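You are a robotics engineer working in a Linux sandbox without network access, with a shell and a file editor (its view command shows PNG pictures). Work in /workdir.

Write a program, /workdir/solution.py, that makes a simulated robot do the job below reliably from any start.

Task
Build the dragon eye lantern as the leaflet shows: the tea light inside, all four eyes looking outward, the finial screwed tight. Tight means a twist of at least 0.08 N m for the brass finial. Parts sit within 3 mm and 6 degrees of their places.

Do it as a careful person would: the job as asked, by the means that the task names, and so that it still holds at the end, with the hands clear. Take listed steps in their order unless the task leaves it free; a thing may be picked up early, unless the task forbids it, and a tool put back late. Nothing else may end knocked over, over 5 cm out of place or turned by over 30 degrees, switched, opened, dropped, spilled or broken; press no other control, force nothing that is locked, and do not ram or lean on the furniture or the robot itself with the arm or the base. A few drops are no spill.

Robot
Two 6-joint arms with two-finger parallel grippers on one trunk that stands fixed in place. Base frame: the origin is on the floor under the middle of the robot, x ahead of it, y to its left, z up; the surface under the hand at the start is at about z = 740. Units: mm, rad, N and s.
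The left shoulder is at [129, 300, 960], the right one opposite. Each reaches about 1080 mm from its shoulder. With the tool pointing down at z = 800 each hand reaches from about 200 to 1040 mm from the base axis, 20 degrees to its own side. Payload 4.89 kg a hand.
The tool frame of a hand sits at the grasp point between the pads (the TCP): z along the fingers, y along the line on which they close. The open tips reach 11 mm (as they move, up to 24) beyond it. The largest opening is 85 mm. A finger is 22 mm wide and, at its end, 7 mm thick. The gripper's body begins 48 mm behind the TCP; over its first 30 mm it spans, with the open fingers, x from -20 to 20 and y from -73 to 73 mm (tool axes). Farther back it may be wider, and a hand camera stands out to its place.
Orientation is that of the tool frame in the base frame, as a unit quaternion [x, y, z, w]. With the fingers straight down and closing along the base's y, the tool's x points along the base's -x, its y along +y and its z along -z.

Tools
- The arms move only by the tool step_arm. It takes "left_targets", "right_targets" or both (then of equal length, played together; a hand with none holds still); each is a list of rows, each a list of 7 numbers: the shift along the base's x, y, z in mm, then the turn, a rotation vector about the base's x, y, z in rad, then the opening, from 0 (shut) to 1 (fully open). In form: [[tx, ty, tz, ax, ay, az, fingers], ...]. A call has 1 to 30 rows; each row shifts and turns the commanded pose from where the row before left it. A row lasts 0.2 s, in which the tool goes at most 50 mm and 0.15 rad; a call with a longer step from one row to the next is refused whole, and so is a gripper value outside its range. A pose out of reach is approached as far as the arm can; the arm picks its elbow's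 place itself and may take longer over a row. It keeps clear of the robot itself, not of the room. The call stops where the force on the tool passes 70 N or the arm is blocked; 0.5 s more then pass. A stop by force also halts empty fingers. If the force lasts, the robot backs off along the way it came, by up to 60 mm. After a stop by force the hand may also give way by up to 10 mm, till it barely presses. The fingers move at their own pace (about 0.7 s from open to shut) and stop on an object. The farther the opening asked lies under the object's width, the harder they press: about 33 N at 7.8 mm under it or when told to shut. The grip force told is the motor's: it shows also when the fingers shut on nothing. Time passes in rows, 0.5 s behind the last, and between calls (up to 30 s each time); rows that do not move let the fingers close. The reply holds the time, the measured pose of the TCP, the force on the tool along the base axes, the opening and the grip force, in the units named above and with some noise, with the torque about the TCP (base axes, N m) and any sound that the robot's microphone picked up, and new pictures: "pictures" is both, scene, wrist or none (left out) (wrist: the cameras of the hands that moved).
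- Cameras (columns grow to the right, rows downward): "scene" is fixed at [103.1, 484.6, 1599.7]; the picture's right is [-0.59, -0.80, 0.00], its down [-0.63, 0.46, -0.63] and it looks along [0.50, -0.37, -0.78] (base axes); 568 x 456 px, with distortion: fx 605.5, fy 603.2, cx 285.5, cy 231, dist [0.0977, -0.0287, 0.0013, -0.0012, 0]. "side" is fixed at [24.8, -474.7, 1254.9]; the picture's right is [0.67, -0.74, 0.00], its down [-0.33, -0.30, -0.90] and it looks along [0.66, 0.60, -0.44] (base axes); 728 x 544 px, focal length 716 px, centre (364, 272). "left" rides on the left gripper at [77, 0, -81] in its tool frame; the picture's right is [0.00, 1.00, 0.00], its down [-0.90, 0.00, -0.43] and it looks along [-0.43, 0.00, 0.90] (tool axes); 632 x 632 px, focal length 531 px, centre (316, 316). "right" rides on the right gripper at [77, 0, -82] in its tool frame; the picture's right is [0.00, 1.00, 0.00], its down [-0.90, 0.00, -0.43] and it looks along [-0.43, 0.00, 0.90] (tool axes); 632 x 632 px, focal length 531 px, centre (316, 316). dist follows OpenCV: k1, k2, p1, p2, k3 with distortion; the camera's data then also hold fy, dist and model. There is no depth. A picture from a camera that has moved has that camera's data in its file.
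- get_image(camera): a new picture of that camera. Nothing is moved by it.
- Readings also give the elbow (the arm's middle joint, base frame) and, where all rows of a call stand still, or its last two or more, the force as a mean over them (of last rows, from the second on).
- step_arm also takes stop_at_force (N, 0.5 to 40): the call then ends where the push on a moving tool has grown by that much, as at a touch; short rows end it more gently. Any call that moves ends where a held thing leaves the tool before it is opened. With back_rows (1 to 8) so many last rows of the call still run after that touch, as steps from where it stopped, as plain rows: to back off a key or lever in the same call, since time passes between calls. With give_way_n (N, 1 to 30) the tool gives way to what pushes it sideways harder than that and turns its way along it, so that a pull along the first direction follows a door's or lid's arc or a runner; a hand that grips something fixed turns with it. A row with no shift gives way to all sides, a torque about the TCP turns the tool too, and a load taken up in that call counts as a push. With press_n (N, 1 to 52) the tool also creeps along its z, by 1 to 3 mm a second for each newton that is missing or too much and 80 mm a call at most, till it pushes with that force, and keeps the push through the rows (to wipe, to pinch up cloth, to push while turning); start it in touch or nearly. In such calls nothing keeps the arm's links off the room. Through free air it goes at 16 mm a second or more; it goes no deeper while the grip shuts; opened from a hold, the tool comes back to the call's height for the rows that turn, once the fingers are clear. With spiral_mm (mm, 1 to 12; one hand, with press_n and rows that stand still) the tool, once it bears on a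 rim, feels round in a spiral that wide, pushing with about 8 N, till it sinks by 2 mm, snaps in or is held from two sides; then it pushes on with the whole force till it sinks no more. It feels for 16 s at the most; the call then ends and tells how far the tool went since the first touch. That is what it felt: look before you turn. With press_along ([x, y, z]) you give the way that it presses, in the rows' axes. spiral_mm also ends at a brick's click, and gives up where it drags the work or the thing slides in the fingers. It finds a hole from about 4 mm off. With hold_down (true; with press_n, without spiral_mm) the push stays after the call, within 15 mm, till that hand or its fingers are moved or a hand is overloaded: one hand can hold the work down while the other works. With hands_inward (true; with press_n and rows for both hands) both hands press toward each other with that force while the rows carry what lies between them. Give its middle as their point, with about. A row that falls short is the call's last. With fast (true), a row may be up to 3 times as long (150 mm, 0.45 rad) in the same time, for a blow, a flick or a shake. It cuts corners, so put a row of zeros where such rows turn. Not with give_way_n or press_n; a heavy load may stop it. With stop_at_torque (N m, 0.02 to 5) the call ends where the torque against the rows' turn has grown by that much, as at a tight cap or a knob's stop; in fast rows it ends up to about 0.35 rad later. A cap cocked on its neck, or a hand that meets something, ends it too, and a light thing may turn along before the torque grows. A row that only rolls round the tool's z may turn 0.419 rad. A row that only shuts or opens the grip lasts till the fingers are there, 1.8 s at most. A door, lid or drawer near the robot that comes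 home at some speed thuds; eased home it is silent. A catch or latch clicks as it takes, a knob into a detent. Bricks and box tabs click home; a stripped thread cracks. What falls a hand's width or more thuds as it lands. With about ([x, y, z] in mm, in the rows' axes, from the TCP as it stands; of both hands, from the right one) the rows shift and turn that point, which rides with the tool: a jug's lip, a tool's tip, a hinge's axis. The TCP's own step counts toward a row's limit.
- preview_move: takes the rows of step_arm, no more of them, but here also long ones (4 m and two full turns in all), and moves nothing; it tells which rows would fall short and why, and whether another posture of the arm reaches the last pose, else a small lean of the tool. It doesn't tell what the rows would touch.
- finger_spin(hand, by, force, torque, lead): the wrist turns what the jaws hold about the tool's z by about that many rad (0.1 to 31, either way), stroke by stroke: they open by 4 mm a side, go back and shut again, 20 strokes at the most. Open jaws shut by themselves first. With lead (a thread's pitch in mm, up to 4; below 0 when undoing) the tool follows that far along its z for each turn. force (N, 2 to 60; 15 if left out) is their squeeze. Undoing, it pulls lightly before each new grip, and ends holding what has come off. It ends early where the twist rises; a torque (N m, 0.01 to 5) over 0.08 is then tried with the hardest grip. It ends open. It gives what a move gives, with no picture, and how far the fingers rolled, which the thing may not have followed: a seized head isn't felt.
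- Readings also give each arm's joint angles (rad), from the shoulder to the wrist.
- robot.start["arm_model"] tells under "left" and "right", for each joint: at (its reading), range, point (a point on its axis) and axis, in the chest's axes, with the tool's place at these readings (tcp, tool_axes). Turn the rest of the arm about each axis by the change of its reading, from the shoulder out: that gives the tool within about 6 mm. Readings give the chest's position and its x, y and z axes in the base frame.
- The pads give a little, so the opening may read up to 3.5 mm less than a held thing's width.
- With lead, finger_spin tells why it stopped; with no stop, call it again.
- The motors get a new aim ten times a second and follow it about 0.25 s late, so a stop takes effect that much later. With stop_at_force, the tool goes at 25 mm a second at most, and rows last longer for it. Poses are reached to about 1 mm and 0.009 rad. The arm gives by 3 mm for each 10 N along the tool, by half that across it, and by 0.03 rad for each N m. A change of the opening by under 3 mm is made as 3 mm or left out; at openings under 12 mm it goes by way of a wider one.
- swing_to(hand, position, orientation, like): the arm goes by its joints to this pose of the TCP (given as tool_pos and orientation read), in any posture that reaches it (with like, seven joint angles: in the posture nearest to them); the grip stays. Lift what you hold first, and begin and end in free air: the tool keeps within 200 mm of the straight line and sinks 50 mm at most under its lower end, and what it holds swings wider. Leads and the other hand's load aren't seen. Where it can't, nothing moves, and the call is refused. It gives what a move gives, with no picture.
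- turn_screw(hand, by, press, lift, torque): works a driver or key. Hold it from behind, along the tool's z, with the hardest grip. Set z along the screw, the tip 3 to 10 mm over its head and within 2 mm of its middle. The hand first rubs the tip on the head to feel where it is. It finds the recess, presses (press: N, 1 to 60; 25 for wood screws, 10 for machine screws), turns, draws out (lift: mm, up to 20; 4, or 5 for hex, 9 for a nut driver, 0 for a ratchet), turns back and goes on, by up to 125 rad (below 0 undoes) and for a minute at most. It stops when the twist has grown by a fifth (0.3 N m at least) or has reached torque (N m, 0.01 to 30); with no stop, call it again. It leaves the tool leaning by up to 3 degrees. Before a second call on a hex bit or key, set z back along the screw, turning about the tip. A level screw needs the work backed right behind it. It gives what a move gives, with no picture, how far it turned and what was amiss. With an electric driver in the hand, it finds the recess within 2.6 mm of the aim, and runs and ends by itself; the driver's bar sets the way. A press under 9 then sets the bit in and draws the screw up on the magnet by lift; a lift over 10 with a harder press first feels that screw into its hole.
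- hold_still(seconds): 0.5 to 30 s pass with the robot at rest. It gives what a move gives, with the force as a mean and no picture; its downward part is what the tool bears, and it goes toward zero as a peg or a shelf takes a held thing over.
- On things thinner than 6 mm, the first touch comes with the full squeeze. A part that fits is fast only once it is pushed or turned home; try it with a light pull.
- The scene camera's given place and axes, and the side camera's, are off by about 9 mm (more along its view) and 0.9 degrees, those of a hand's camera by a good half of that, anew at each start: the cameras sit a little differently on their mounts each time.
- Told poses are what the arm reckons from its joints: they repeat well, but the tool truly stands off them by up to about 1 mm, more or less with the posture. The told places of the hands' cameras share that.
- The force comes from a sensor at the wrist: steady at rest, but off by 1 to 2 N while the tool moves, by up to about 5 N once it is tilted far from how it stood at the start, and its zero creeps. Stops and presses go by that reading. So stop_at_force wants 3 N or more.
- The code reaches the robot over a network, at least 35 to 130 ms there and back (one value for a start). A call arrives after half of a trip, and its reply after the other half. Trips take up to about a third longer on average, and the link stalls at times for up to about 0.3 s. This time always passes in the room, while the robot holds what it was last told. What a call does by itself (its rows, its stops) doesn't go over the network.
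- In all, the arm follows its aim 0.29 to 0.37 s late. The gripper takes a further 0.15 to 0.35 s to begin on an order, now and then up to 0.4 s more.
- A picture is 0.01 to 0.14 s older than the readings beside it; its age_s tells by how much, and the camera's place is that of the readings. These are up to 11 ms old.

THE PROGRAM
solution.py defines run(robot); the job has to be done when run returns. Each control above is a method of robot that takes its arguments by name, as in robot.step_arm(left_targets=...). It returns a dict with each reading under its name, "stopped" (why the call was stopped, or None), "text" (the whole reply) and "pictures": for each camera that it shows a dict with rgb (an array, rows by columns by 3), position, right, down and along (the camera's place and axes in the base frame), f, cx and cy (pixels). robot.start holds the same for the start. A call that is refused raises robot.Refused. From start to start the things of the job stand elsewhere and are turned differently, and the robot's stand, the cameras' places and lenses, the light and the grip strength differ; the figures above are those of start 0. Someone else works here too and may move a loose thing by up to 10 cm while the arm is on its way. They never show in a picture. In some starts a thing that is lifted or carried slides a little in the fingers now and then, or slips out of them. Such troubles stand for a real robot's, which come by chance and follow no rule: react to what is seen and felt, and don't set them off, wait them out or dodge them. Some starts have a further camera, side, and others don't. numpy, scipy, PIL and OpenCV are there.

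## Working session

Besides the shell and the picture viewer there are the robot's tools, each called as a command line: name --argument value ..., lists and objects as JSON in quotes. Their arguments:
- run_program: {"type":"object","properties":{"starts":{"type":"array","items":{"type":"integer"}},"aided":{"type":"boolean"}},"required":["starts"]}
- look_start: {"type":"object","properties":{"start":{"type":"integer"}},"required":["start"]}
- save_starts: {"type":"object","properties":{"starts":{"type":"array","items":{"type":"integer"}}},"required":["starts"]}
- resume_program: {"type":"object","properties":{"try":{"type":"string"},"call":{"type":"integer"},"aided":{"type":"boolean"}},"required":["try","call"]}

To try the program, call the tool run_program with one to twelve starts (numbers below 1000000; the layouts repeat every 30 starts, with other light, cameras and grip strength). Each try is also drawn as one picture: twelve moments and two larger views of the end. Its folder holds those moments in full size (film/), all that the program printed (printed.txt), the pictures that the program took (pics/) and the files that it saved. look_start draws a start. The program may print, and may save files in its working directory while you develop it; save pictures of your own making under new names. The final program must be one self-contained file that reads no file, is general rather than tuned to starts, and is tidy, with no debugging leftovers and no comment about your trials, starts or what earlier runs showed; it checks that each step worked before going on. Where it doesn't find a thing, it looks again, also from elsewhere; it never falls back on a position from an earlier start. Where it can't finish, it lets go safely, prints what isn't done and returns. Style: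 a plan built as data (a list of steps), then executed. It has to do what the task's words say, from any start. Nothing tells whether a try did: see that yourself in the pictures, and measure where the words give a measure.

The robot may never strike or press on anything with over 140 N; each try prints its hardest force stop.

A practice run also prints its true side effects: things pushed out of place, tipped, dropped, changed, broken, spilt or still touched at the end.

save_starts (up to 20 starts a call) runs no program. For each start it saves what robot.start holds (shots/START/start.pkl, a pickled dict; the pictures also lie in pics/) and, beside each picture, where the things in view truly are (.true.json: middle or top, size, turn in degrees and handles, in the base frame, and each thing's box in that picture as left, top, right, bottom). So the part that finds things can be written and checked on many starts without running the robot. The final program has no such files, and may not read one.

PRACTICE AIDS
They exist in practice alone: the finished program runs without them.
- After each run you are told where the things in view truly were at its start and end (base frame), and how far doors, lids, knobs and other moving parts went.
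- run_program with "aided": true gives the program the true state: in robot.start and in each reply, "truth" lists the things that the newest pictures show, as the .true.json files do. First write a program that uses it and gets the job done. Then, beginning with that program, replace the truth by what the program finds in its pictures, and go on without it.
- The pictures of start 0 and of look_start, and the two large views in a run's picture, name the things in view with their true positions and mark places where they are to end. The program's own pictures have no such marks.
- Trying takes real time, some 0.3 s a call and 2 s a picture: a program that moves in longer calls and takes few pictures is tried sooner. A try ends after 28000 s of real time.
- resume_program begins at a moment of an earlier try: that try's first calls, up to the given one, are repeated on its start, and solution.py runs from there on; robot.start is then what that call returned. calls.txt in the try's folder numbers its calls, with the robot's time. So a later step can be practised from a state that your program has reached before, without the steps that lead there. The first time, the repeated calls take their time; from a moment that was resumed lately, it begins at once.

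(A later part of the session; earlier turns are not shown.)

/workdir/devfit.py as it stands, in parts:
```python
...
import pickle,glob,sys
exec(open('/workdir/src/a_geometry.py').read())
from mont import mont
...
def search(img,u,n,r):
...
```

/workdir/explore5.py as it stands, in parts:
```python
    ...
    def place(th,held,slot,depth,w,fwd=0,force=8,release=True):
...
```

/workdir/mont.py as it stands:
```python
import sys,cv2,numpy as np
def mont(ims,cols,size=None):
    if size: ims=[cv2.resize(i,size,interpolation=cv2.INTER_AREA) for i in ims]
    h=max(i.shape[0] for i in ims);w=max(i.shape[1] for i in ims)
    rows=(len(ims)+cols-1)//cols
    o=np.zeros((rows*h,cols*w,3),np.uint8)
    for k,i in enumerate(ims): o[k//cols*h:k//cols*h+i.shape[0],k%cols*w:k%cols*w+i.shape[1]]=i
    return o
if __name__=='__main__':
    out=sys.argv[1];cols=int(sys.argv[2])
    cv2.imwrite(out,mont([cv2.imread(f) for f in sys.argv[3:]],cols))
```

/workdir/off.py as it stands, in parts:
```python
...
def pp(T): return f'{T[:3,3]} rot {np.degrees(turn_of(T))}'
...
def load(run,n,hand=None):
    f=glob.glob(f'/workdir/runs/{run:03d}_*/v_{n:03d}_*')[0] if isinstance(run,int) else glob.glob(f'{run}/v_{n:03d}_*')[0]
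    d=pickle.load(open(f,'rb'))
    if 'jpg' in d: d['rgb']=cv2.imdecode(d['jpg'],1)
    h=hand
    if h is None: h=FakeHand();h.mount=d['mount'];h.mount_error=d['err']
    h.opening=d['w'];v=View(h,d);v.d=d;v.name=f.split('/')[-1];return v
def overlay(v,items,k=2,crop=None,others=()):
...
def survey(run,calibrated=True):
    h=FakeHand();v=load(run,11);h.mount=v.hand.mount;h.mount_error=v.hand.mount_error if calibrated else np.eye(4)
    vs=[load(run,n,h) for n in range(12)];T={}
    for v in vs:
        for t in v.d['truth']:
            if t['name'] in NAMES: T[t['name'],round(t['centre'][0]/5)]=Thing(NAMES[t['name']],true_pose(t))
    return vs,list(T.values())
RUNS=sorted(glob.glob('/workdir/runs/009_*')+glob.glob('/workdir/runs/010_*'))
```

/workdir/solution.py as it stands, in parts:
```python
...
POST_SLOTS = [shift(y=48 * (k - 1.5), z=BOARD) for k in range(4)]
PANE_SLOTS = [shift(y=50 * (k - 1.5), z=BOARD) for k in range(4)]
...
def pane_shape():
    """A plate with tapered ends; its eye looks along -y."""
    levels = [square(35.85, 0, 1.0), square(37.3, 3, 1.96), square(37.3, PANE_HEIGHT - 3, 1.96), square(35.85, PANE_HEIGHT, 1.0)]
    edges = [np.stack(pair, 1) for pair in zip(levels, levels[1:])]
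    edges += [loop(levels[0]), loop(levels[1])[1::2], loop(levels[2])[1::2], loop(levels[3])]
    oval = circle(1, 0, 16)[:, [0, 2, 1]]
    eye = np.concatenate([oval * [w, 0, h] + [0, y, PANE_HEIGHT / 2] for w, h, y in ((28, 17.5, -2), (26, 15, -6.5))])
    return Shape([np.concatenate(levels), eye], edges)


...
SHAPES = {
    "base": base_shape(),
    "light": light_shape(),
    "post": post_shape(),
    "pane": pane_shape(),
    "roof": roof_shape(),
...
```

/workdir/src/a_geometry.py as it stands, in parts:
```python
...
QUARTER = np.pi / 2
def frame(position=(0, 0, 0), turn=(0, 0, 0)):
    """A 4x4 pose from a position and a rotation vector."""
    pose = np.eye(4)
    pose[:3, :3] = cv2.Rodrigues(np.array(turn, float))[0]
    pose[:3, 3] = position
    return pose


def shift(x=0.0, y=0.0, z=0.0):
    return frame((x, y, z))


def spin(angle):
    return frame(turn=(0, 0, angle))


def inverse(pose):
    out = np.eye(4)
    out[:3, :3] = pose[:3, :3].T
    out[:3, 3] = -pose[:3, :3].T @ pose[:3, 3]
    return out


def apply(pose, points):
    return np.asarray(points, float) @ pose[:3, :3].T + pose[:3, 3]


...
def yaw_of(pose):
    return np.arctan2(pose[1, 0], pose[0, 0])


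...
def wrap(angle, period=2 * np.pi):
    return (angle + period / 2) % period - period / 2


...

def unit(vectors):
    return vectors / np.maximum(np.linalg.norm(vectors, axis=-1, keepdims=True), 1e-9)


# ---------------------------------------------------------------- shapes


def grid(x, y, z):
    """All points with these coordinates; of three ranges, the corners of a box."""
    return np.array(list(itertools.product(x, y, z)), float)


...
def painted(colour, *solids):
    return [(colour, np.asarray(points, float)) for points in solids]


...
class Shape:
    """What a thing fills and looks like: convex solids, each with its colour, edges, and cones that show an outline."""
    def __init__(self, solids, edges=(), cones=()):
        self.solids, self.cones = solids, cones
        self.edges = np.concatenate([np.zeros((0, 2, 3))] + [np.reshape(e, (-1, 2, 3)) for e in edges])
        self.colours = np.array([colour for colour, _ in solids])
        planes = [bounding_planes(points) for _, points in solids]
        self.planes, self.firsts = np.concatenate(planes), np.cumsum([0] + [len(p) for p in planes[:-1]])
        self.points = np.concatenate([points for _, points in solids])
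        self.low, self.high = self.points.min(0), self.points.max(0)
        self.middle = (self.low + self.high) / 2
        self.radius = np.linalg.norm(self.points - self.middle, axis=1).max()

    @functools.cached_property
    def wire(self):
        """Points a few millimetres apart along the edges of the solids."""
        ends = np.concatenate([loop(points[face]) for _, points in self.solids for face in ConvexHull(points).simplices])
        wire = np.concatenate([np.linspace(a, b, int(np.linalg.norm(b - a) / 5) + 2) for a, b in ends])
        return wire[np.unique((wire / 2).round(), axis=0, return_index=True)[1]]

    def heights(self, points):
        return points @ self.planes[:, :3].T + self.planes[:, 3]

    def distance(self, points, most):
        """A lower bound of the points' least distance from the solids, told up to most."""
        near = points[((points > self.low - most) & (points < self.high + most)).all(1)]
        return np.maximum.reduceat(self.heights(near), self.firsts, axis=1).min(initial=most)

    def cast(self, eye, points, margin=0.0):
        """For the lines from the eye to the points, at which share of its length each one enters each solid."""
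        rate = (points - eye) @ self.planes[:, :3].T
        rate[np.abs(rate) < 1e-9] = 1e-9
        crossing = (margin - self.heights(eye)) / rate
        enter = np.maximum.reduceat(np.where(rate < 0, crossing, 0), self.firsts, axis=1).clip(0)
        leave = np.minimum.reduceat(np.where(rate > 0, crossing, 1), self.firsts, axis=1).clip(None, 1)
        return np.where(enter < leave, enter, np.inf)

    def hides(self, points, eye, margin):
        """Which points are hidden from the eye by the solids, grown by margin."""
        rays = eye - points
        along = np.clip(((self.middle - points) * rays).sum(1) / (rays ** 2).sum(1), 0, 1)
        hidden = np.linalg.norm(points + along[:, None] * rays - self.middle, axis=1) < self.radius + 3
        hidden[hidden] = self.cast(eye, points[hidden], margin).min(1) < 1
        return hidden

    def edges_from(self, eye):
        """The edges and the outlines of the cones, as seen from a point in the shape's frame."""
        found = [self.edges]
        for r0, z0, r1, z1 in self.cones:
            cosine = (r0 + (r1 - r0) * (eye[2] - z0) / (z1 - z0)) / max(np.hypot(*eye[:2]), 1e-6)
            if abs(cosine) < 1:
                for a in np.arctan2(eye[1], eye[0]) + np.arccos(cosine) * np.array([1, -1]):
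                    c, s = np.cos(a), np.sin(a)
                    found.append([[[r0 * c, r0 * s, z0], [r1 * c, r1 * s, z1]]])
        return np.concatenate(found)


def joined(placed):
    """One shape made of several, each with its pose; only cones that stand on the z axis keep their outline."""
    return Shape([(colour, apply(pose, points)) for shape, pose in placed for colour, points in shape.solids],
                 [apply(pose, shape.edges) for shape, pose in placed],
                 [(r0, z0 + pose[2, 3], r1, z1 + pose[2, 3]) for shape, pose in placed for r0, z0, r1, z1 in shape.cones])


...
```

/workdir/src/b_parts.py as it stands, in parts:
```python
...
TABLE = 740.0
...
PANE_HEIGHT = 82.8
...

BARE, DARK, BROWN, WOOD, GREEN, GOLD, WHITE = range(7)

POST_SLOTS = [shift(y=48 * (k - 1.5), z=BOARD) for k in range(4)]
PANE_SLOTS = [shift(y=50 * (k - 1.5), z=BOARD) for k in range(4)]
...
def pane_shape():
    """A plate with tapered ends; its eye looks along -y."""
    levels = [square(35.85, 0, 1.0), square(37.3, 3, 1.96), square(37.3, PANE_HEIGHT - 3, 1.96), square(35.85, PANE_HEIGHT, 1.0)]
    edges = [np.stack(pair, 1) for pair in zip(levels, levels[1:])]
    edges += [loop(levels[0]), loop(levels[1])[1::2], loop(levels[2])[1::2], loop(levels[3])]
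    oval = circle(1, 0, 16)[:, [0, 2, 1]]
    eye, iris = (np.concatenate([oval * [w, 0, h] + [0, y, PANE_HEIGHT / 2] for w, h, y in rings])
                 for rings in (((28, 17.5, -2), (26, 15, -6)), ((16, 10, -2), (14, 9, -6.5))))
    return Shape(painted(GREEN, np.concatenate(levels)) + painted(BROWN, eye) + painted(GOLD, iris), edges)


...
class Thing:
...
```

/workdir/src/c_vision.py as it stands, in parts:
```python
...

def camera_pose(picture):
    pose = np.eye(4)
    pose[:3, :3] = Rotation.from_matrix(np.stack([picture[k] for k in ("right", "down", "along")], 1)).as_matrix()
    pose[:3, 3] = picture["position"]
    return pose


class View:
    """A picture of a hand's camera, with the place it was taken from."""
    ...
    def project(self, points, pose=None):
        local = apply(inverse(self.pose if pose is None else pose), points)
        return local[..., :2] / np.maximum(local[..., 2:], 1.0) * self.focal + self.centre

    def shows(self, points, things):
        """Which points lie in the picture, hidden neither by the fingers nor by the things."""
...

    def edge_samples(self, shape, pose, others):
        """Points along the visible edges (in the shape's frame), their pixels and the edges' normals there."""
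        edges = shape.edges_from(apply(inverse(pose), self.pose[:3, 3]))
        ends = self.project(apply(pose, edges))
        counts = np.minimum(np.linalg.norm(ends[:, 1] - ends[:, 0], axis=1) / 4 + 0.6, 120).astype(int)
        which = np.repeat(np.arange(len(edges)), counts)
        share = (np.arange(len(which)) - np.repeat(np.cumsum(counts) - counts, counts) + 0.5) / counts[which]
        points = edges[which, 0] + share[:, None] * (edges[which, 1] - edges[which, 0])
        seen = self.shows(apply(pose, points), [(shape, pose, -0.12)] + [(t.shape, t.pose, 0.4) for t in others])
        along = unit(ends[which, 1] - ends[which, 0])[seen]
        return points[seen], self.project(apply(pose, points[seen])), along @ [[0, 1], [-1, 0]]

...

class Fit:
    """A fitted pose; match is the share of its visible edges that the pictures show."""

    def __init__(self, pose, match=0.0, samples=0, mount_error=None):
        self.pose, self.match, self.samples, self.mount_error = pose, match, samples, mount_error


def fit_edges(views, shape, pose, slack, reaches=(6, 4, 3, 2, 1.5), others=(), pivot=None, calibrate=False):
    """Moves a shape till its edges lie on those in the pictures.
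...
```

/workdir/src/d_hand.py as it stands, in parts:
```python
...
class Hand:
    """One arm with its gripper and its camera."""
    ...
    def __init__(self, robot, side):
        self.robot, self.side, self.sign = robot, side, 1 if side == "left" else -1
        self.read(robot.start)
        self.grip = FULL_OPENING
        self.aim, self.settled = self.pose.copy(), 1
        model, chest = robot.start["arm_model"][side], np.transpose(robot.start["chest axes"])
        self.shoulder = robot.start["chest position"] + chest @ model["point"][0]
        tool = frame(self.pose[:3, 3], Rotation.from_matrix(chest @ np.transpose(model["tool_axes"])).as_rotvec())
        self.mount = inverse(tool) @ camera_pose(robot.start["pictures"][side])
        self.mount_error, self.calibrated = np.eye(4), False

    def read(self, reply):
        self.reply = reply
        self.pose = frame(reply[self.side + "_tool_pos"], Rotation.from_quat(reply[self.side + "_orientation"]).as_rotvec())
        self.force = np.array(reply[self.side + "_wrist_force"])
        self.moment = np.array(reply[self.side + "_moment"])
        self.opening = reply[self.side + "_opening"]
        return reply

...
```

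View /workdir/v/a.png

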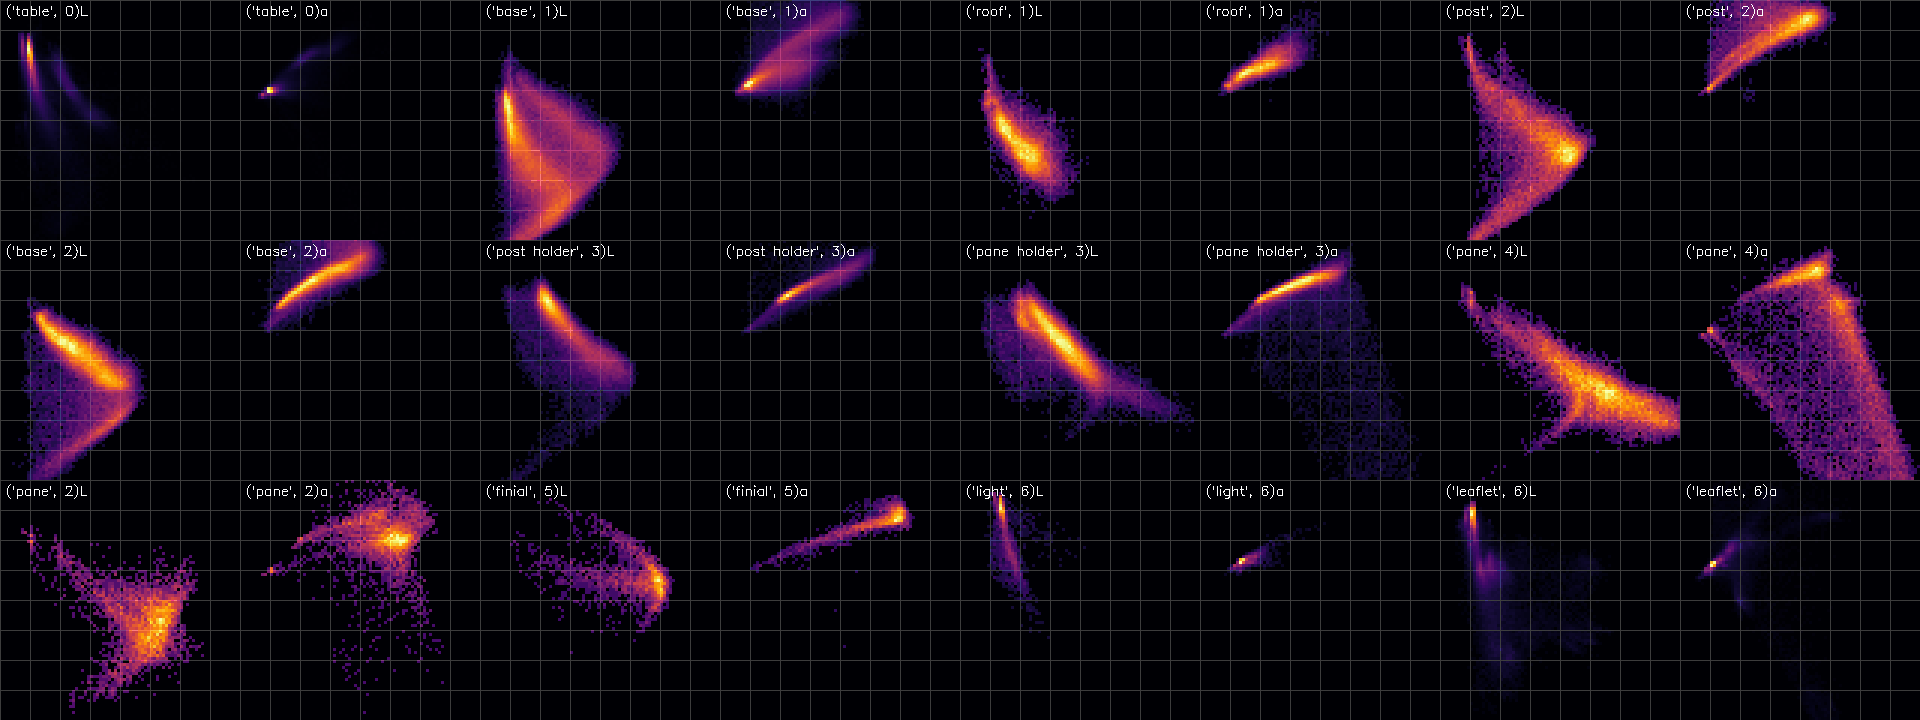

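View /workdir/v/b.png

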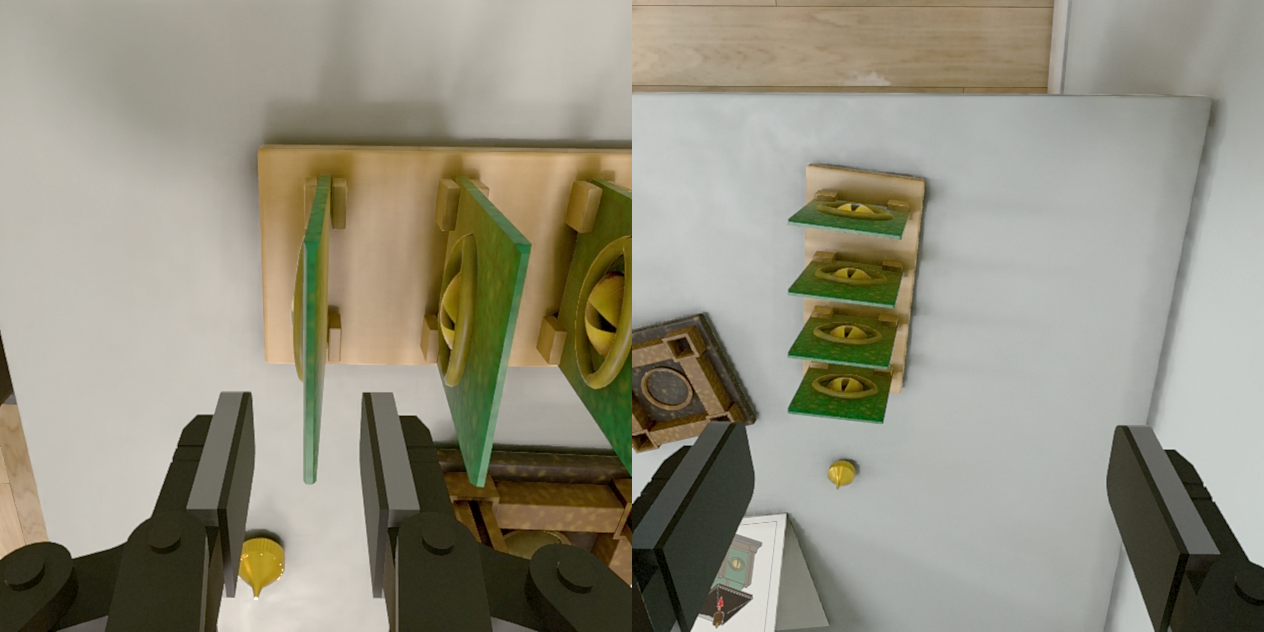

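```bash
cd /workdir && python - <<'E'
s=open('src/a_geometry.py').read()
s=s.replace('''        self.radius = np.linalg.norm(self.points - self.middle, axis=1).max()

    @functools''','''        self.radius = np.linalg.norm(self.points - self.middle, axis=1).max()
        scatter = (np.arange(240)[:, None] * [0.819173, 0.671044, 0.549700] + 0.5) % 1 - 0.5
        self.cloud = self.middle + scatter * (self.high - self.low + 8 + self.radius / 4)

    @functools''')
s=s.replace('''    def edges_from(self, eye):''','''    def swatches(self, eye, count):
        """Points on the shape and beside it, the colours that an eye sees there, and their weights."""
        points = self.cloud[:count]
        shares = self.cast(eye, 2 * points - eye)
        hit = shares.min(1) < 1
        points = eye + (points - eye) * np.where(hit, 2 * shares.min(1), 1)[:, None]
        return points, np.where(hit, self.colours[shares.argmin(1)], BARE), 1 / np.where(hit, hit.sum(), count - hit.sum())

    def edges_from(self, eye):''')
s=s.replace('''# ---------------------------------------------------------------- shapes

''','''# ---------------------------------------------------------------- shapes

BARE, DARK, BROWN, WOOD, GREEN, GOLD, WHITE = range(7)

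''')
open('src/a_geometry.py','w').write(s)
s=open('src/b_parts.py').read()
s=s.replace("BARE, DARK, BROWN, WOOD, GREEN, GOLD, WHITE = range(7)\n\n","")
s=s.replace('''    eye, iris = (np.concatenate([oval * [w, 0, h] + [0, y, PANE_HEIGHT / 2] for w, h, y in rings])
                 for rings in (((28, 17.5, -2), (26, 15, -6)), ((16, 10, -2), (14, 9, -6.5))))
    return Shape(painted(GREEN, np.concatenate(levels)) + painted(BROWN, eye) + painted(GOLD, iris), edges)''','''    eye = np.concatenate([oval * [w, 0, h] + [0, y, PANE_HEIGHT / 2] for w, h, y in ((28, 17.5, -2), (26, 15, -6.5))])
    return Shape(painted(GREEN, np.concatenate(levels)) + painted(GOLD, eye), edges)''')
open('src/b_parts.py','w').write(s)
s=open('src/c_vision.py').read()
s=s.replace('''

def camera_pose(picture):''','''
# Each colour is one or more boxes of brightness (log), saturation and hue, with the table top taken for mid grey.
COLOURS = [
    (BARE, (-0.5, 0.45), (0, 0.06), (-4, 4)),
    (BARE, (-0.8, -0.1), (0, 0.17), (-4, 4)),
    (DARK, (-9, -0.55), (0, 0.6), (-4, 4)),
    (DARK, (-9, -1.2), (0, 0.9), (0.3, 1.6)),
    (BROWN, (-9, -0.3), (0.25, 1.0), (0.52, 1.4)),
    (BROWN, (-9, -1.4), (0, 0.7), (-4, 4)),
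    (WOOD, (-1.1, 0.4), (0.24, 0.9), (0.3, 0.9)),
    (GREEN, (-9, 0.1), (0.25, 9), (-1.6, 0.12)),
    (GOLD, (-1.7, 0.5), (0.6, 1.3), (0.12, 0.5)),
    (WHITE, (0.2, 9), (0.025, 0.25), (0, 2)),
    (WHITE, (-0.55, 0.2), (0.07, 0.28), (0.2, 1.2)),
]


def camera_pose(picture):''')
s=s.replace('''    def edge_samples(self''','''    @functools.cached_property
    def colours(self):
        """For each colour, the pixels that have it."""
        rgb = cv2.GaussianBlur(self.image, (0, 0), 0.8) / self.hand.grey
        level = rgb.mean(2) + 0.08
        red, yellow = (rgb[..., 0] - rgb[..., 1]) / level, (rgb[..., 1] - rgb[..., 2]) / level
        traits = np.dstack([np.log(level), np.hypot(red, yellow), np.arctan2(red, yellow)]).astype(np.float32)
        maps = np.zeros((WHITE + 1, *level.shape), bool)
        for colour, *box in COLOURS:
            maps[colour] |= cv2.inRange(traits, *np.transpose(box)) > 0
        return maps

    def open_pixels(self, things):
        """The pixels that show neither the fingers nor one of the things."""
        mask = np.zeros(self.image.shape[:2], np.uint8)
        for shape, pose in [(self.fingers, self.tool)] + [(t.shape, t.pose) for t in things]:
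            for _, points in shape.solids:
                pixels = self.project(apply(pose, points)).clip(-3e4, 3e4).round().astype(np.int32)
                cv2.fillConvexPoly(mask, cv2.convexHull(pixels), 1)
        return cv2.dilate(mask, np.ones((7, 7), np.uint8)) == 0

    def votes(self, others):
        """For each colour and pixel, how it speaks for (1) or against (-1) a swatch; bare table alone proves nothing."""
        votes = 2 * self.colours.astype(np.int8) - 1
        votes[BARE] = np.minimum(votes[BARE], 0)
        return np.pad(votes * self.open_pixels(others), ((0, 0), (1, 1), (1, 1)))

    def poll(self, votes, shape, pose, offsets, count=240):
        """How well the colours fit the shape at each offset from a pose: 1 at best, 0 where it is out of sight."""
        points, colours, weights = shape.swatches(apply(inverse(pose), self.pose[:3, 3]), count)
        pixels = np.clip(self.project(apply(pose, points) + offsets[:, None]) + 1.5, 0, self.size + 1).astype(int)
        return votes[colours, pixels[..., 1], pixels[..., 0]] @ weights

    def edge_samples(self''')
s=s.replace('''class Fit:''','''def search(views, shape, rests, places, others):
    """The poses, best first, at which the colours in the views suit a shape that rests in one of these ways near a place."""
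    votes = [view.votes(others) for view in views]

    def settle(pose, offsets, count):
        score = np.zeros(len(offsets))
        for view, vote in zip(views, votes):
            local = apply(inverse(view.pose), apply(pose, shape.middle))
            if np.abs(local[:2]).max() < local[2] * view.size[0] / 2 / view.focal + shape.radius + offsets.max():
                score += view.poll(vote, shape, pose, offsets, count)
        return score.max(), shift(*offsets[score.argmax()]) @ pose

    def best(found, count):
        return sorted(found, key=lambda scored: -scored[0])[:count]

    steps = np.linspace(-46, 46, 15)
    cell, near = grid(steps, steps, (0,)), grid(range(-2, 3), range(-2, 3), (0,))
    found = best([settle(shift(*place) @ rest, cell, 80) for place in places for rest in rests], 10)
    for size in (1, 0.5, 0.25, 0.12):
        turns = [frame(turn=(0, 0, size * angle)) for angle in (0, -0.12, 0.12)]
        found = [best([settle(turned_at(pose, shape.middle, turn), near * size * (2 + shape.radius / 30), 240)
                       for turn in turns], 1)[0] for _, pose in found]
    return best(found, 10)


class Fit:''')
open('src/c_vision.py','w').write(s)
s=open('src/a_geometry.py').read()
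s=s.replace('''def unit(vectors):''','''def turned_at(pose, point, turn):
    """The pose turned, in the base's axes, about one of its own points."""
    centre = apply(pose, point)
    return shift(*centre) @ turn @ shift(*-centre) @ pose


def unit(vectors):''')
open('src/a_geometry.py','w').write(s)
E
cat >> off.py <<'E'
def grey_of(v):
    pts=grid(np.arange(360,800,10),np.arange(-220,620,10),(TABLE,));px=v.project(pts[v.shows(pts,[])]).astype(int)
    return np.median(v.image[px[:,1],px[:,0]],0)
def classmap(v):
    pal=np.array([[128,128,128],[40,40,40],[20,60,120],[90,170,230],[0,200,0],[0,220,255],[255,255,255]]);c=v.colours
    n=c.sum(0);im=np.tensordot(c.astype(float),pal,(0,0))/np.maximum(n,1)[...,None];im[n==0]=(255,0,255);return im.astype(np.uint8)
E
cat > tmp.py <<'E'
exec(open('off.py').read())
ims=[]
for run in RUNS:
    vs,things=survey(run,False);h=vs[0].hand
    d=pickle.load(open('shots/%s/start.pkl'%run.split('start')[1],'rb'));h.opening=85
    g=grey_of(View(h,d['pictures']['left']));gs=np.array([grey_of(v) for v in vs[:6]]);h.grey=np.median(gs,0)
    print(run[-8:],g,h.grey,(g/h.grey)/(g/h.grey).mean())
    if len(ims)<18: ims+=[classmap(vs[n]) for n in (2,4,0)]
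cv2.imwrite('v/a.png',mont(ims,6,(316,316)))
E
python tmp.py
```

```text
9_start1 [159. 153. 137.] [157.5  152.   135.75] [1. 1. 1.]
_start12 [126. 121. 111.] [119.5 113.   99. ] [0.97 0.99 1.04]
_start13 [122. 123. 117.] [131.  130.5 124. ] [0.99 1.   1.  ]
_start17 [143. 135. 123.] [152.5 143.5 131. ] [1. 1. 1.]
0_start2 [139. 143. 137.] [138.5 143.  137. ] [1. 1. 1.]
_start20 [126. 128. 123.] [135.   131.75 122.  ] [0.96 1.   1.04]
_start23 [128. 125. 115.] [127. 124. 114.] [1. 1. 1.]
_start26 [124. 124. 114.] [130.5 129.5 118. ] [0.99 1.   1.01]
_start29 [129. 134. 129.] [120.   123.75 119.  ] [0.99 1.   1.  ]
0_start3 [143. 146. 139.] [142.5 143.  135.5] [0.99 1.   1.01]
0_start5 [129. 130. 120.] [137.5  137.75 127.5 ] [1. 1. 1.]
0_start8 [143. 143. 134.] [142.  140.5 131.5] [0.99 1.   1.  ]
```

View /workdir/v/a.png

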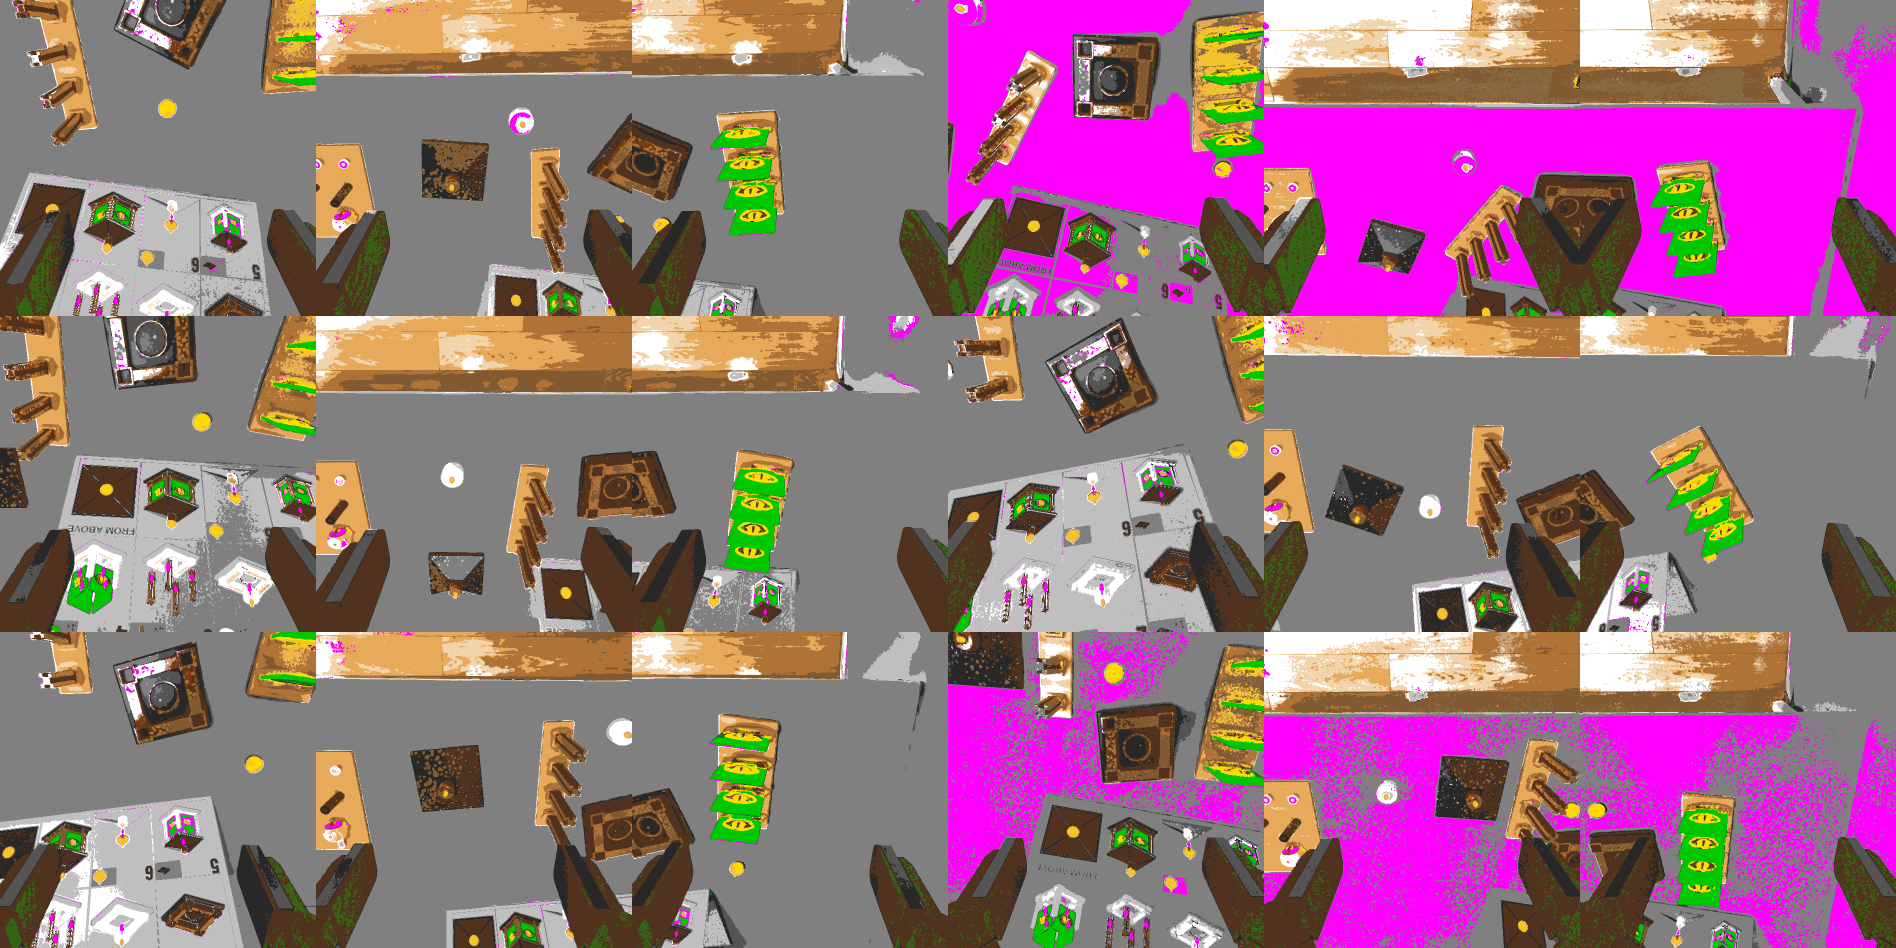

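```bash
cd /workdir && python - <<'E'
s=open('src/c_vision.py').read()
s=s.replace('''    @functools.cached_property
    def colours(self):''','''    def table_grey(self):
        """The commonest tint where the table top should be."""
        points = grid(range(360, 800, 8), range(-600, 620, 8), (TABLE,))
        pixels = self.project(points[self.shows(points, [])]).astype(int)
        rgb = cv2.blur(self.image, (3, 3))[pixels[:, 1], pixels[:, 0]]
        rgb = rgb[(np.ptp(rgb, axis=1) < 0.3 * rgb.mean(1)) & (rgb.mean(1) > 50)]
        for _ in range(3):
            miss = np.linalg.norm(unit(rgb) - np.median(unit(rgb), 0), axis=1)
            rgb = rgb[miss <= np.percentile(miss, 70)]
        return rgb.mean(0)

    @functools.cached_property
    def colours(self):''')
s=s.replace("    (BROWN, (-9, -1.4)","    (BROWN, (-9, -0.2), (0.12, 0.3), (0.85, 1.5)),\n    (BROWN, (-9, -1.4)").replace("(0.07, 0.28), (0.2, 1.2)","(0.05, 0.28), (0.2, 1.2)")
open('src/c_vision.py','w').write(s)
s=open('src/d_hand.py').read()
s=s.replace('''        self.mount_error, self.calibrated = np.eye(4), False
''','''        self.mount_error, self.calibrated = np.eye(4), False
        self.grey = View(self, robot.start["pictures"][side]).table_grey()
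''')
open('src/d_hand.py','w').write(s)
s=open('off.py').read()
s=s[:s.index('def grey_of')]+s[s.index('def classmap'):]
s=s.replace("    h.opening=d['w'];","""    if not hasattr(h,'grey'):
        if 'grey' in d: h.grey=d['grey']
        else:
            h.opening=85;h.grey=View(h,pickle.load(open('/workdir/shots/%s/start.pkl'%f.split('start')[1].split('/')[0],'rb'))['pictures']['left']).table_grey()
    h.opening=d['w'];""")
open('off.py','w').write(s)
E
cat > tmp.py <<'E'
exec(open('off.py').read())
class R: pass
for s in range(30):
    R.start=pickle.load(open(f'shots/{s}/start.pkl','rb'));o=[]
    for side in ('left','right'):
        h=Hand(R,side);v=View(h,R.start['pictures'][side]);o.append(f'{h.grey.round()} {v.colours[BARE].mean():.2f}')
    if s%3==0: print(s,*o)
places=grid(np.arange(380,900,98),np.arange(-280,620,98),(TABLE,))
def up(n,per): return [spin(k*per/n) for k in range(n)]
for run in RUNS:
    vs,things=survey(run,False);vs=vs[:6];h=vs[0].hand;known=[];out=[];t0=time.time()
    for kind,rests,per in (('leaflet',[spin(a) for a in np.arange(-2.3,-.8,.24)],2*np.pi),('base',up(6,QUARTER),QUARTER),('pane holder',up(24,2*np.pi),2*np.pi),('post holder',up(12,np.pi),np.pi),('roof',up(6,QUARTER),QUARTER),('light',up(1,1),0),('finial',up(1,1),0)):
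        sh=SHAPES[kind]
        if 'holder' in kind: sh=joined([(sh,np.eye(4))]+[(SHAPES[kind[:4]],s) for s in (POST_SLOTS if kind[1]=='o' else PANE_SLOTS)])
        f=search(vs,sh,rests,places+([200,0,0] if kind=='leaflet' else 0),known);T=[t for t in things if t.kind==kind][0]
        d=lambda p:np.linalg.norm(p[:3,3]-T.pose[:3,3])
        other=max([s for s,p in f if d(p)>30]+[-9])
        out.append(f'{kind[:6]} {f[0][0]:.1f}/{other:.1f} {d(f[0][1]):.0f}mm {np.degrees(wrap(yaw_of(f[0][1])-yaw_of(T.pose),per)) if per else 0:.0f}d')
        t=Thing(kind,f[0][1]);t.shape=sh;known.append(t)
        if kind=='base': h.mount_error=load(run,11).hand.mount_error
    print(run[-3:],' | '.join(out),f'{time.time()-t0:.0f}s',flush=True)
E
OMP_NUM_THREADS=1 python tmp.py
```

```text
0 [165. 159. 144.] 0.81 [159. 159. 150.] 0.70
3 [145. 148. 141.] 0.71 [151. 151. 142.] 0.70
6 [169. 174. 168.] 0.82 [121. 132. 130.] 0.54
9 [137. 139. 133.] 0.79 [153. 159. 153.] 0.78
12 [138. 138. 130.] 0.56 [145. 153. 150.] 0.62
15 [146. 146. 136.] 0.73 [163. 162. 152.] 0.69
18 [141. 138. 126.] 0.77 [139. 140. 130.] 0.77
21 [133. 137. 131.] 0.80 [136. 137. 132.] 0.67
24 [144. 149. 143.] 0.77 [131. 141. 137.] 0.77
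27 [125. 124. 118.] 0.72 [160. 165. 160.] 0.75
rt1 leafle 0.9/0.5 16mm -1d | base 2.7/1.1 10mm 1d | pane h 1.9/0.8 3mm -1d | post h 3.5/1.7 2mm -0d | roof 2.3/-9.0 2mm 1d | light 1.2/0.9 1mm 0d | finial 2.2/0.0 0mm 0d 13s
t12 leafle 0.4/0.4 39mm -16d | base 3.4/-9.0 7mm 0d | pane h 2.3/0.7 4mm 0d | post h 3.4/1.6 2mm 0d | roof 2.0/0.2 2mm -0d | light 3.4/0.6 1mm 0d | finial 1.5/0.0 2mm 0d 13s
t13 leafle 1.2/0.9 5mm 0d | base 2.7/0.7 4mm 0d | pane h 2.2/0.7 3mm -0d | post h 3.0/1.5 1mm 1d | roof 1.9/-9.0 2mm 2d | light 1.9/0.9 2mm 0d | finial 2.1/0.0 1mm 0d 13s
t17 leafle 1.1/0.7 19mm 8d | base 2.9/1.1 7mm 2d | pane h 2.0/1.0 3mm -0d | post h 3.1/1.4 1mm 0d | roof 1.9/-9.0 1mm -1d | light 2.3/0.8 2mm 0d | finial 1.6/0.0 0mm 0d 13s
rt2 leafle 1.0/0.6 9mm 7d | base 3.2/1.0 4mm 1d | pane h 1.4/0.2 3mm 1d | post h 2.6/0.9 2mm -1d | roof 2.0/-9.0 1mm -0d | light 1.7/0.9 3mm 0d | finial 2.1/0.0 2mm 0d 14s
t20 leafle 1.0/0.5 19mm -5d | base 2.8/1.6 9mm -1d | pane h 2.3/0.7 3mm -0d | post h 2.9/1.2 0mm -2d | roof 3.1/-9.0 2mm -0d | light 1.8/0.9 1mm 0d | finial 2.8/0.0 0mm 0d 15s
t23 leafle 1.1/0.6 7mm 3d | base 2.8/1.8 4mm 2d | pane h 2.1/0.6 4mm 0d | post h 2.6/1.3 0mm -1d | roof 3.4/-9.0 2mm -1d | light 3.4/0.9 1mm 0d | finial 1.0/0.0 1mm 0d 15s
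t26 leafle 1.2/0.8 2mm 1d | base 3.0/-9.0 3mm 0d | pane h 2.1/1.1 3mm -2d | post h 3.0/1.8 3mm -1d | roof 1.0/-9.0 4mm 1d | light 1.7/0.4 1mm 0d | finial 0.9/0.0 1mm 0d 15s
t29 leafle 0.7/0.3 12mm -4d | base 2.6/1.2 5mm -1d | pane h 1.5/0.2 3mm -1d | post h 2.9/0.8 1mm 1d | roof 3.6/-9.0 1mm -0d | light 2.7/0.9 2mm 0d | finial 1.6/0.0 1mm 0d 14s
rt3 leafle 1.1/0.6 1mm 1d | base 2.6/1.1 3mm -2d | pane h 1.9/0.8 2mm -1d | post h 3.2/0.7 1mm -0d | roof 2.4/-9.0 1mm -2d | light 2.3/0.9 1mm 0d | finial 1.3/0.0 2mm 0d 14s
rt5 leafle 1.3/0.7 10mm 0d | base 2.1/0.8 9mm 0d | pane h 1.3/0.0 3mm 2d | post h 2.5/0.0 2mm -0d | roof 2.2/-9.0 2mm -1d | light 2.9/0.3 1mm 0d | finial 1.6/0.0 1mm 0d 14s
rt8 leafle 0.9/0.5 12mm -0d | base 2.7/1.4 9mm 1d | pane h 1.6/0.8 5mm 0d | post h 3.2/1.2 2mm -1d | roof 2.7/-9.0 1mm 0d | light 2.1/0.9 1mm 0d | finial 2.7/0.0 2mm 0d 15s
```

```bash
cd /workdir && cat > tmp.py <<'E'
exec(open('off.py').read())
ims=[]
for run in ('runs/010_start13','runs/010_start26'):
    vs,things=survey(run);T=[t for t in things if t.kind=='leaflet'][0]
    f=fit_edges(vs[:6],T.shape,T.pose,[5,5,0,0,0,.03],(8,6,4,3,2,1.5));print(f.match,pp(inverse(T.pose)@f.pose))
    xs,ys=np.meshgrid(np.arange(-225,225,.5),np.arange(160,-15,-.5))
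    P=apply(f.pose@frame(turn=(1.05,0,0)),np.stack([xs,ys,0*xs],-1))
    v=vs[2];px=v.project(P).astype(np.float32)
    for src in (v.image[...,::-1].astype(np.uint8),classmap(v)):
        im=cv2.remap(src,px,None,cv2.INTER_LINEAR)
        for x in range(-200,201,50): cv2.line(im,(2*(x+225),0),(2*(x+225),349),(255,0,0),1)
        for y in range(0,151,50): cv2.line(im,(0,2*(160-y)),(899,2*(160-y)),(255,0,0),1)
        ims.append(im)
cv2.imwrite('v/a.png',mont(ims,2))
E
python tmp.py
```

```text
0.6219031 [-1.25 -0.32  0.  ] rot [ 0.    0.   -0.06]
0.63947874 [-0.48 -0.97  0.  ] rot [ 0.    0.   -0.43]
```

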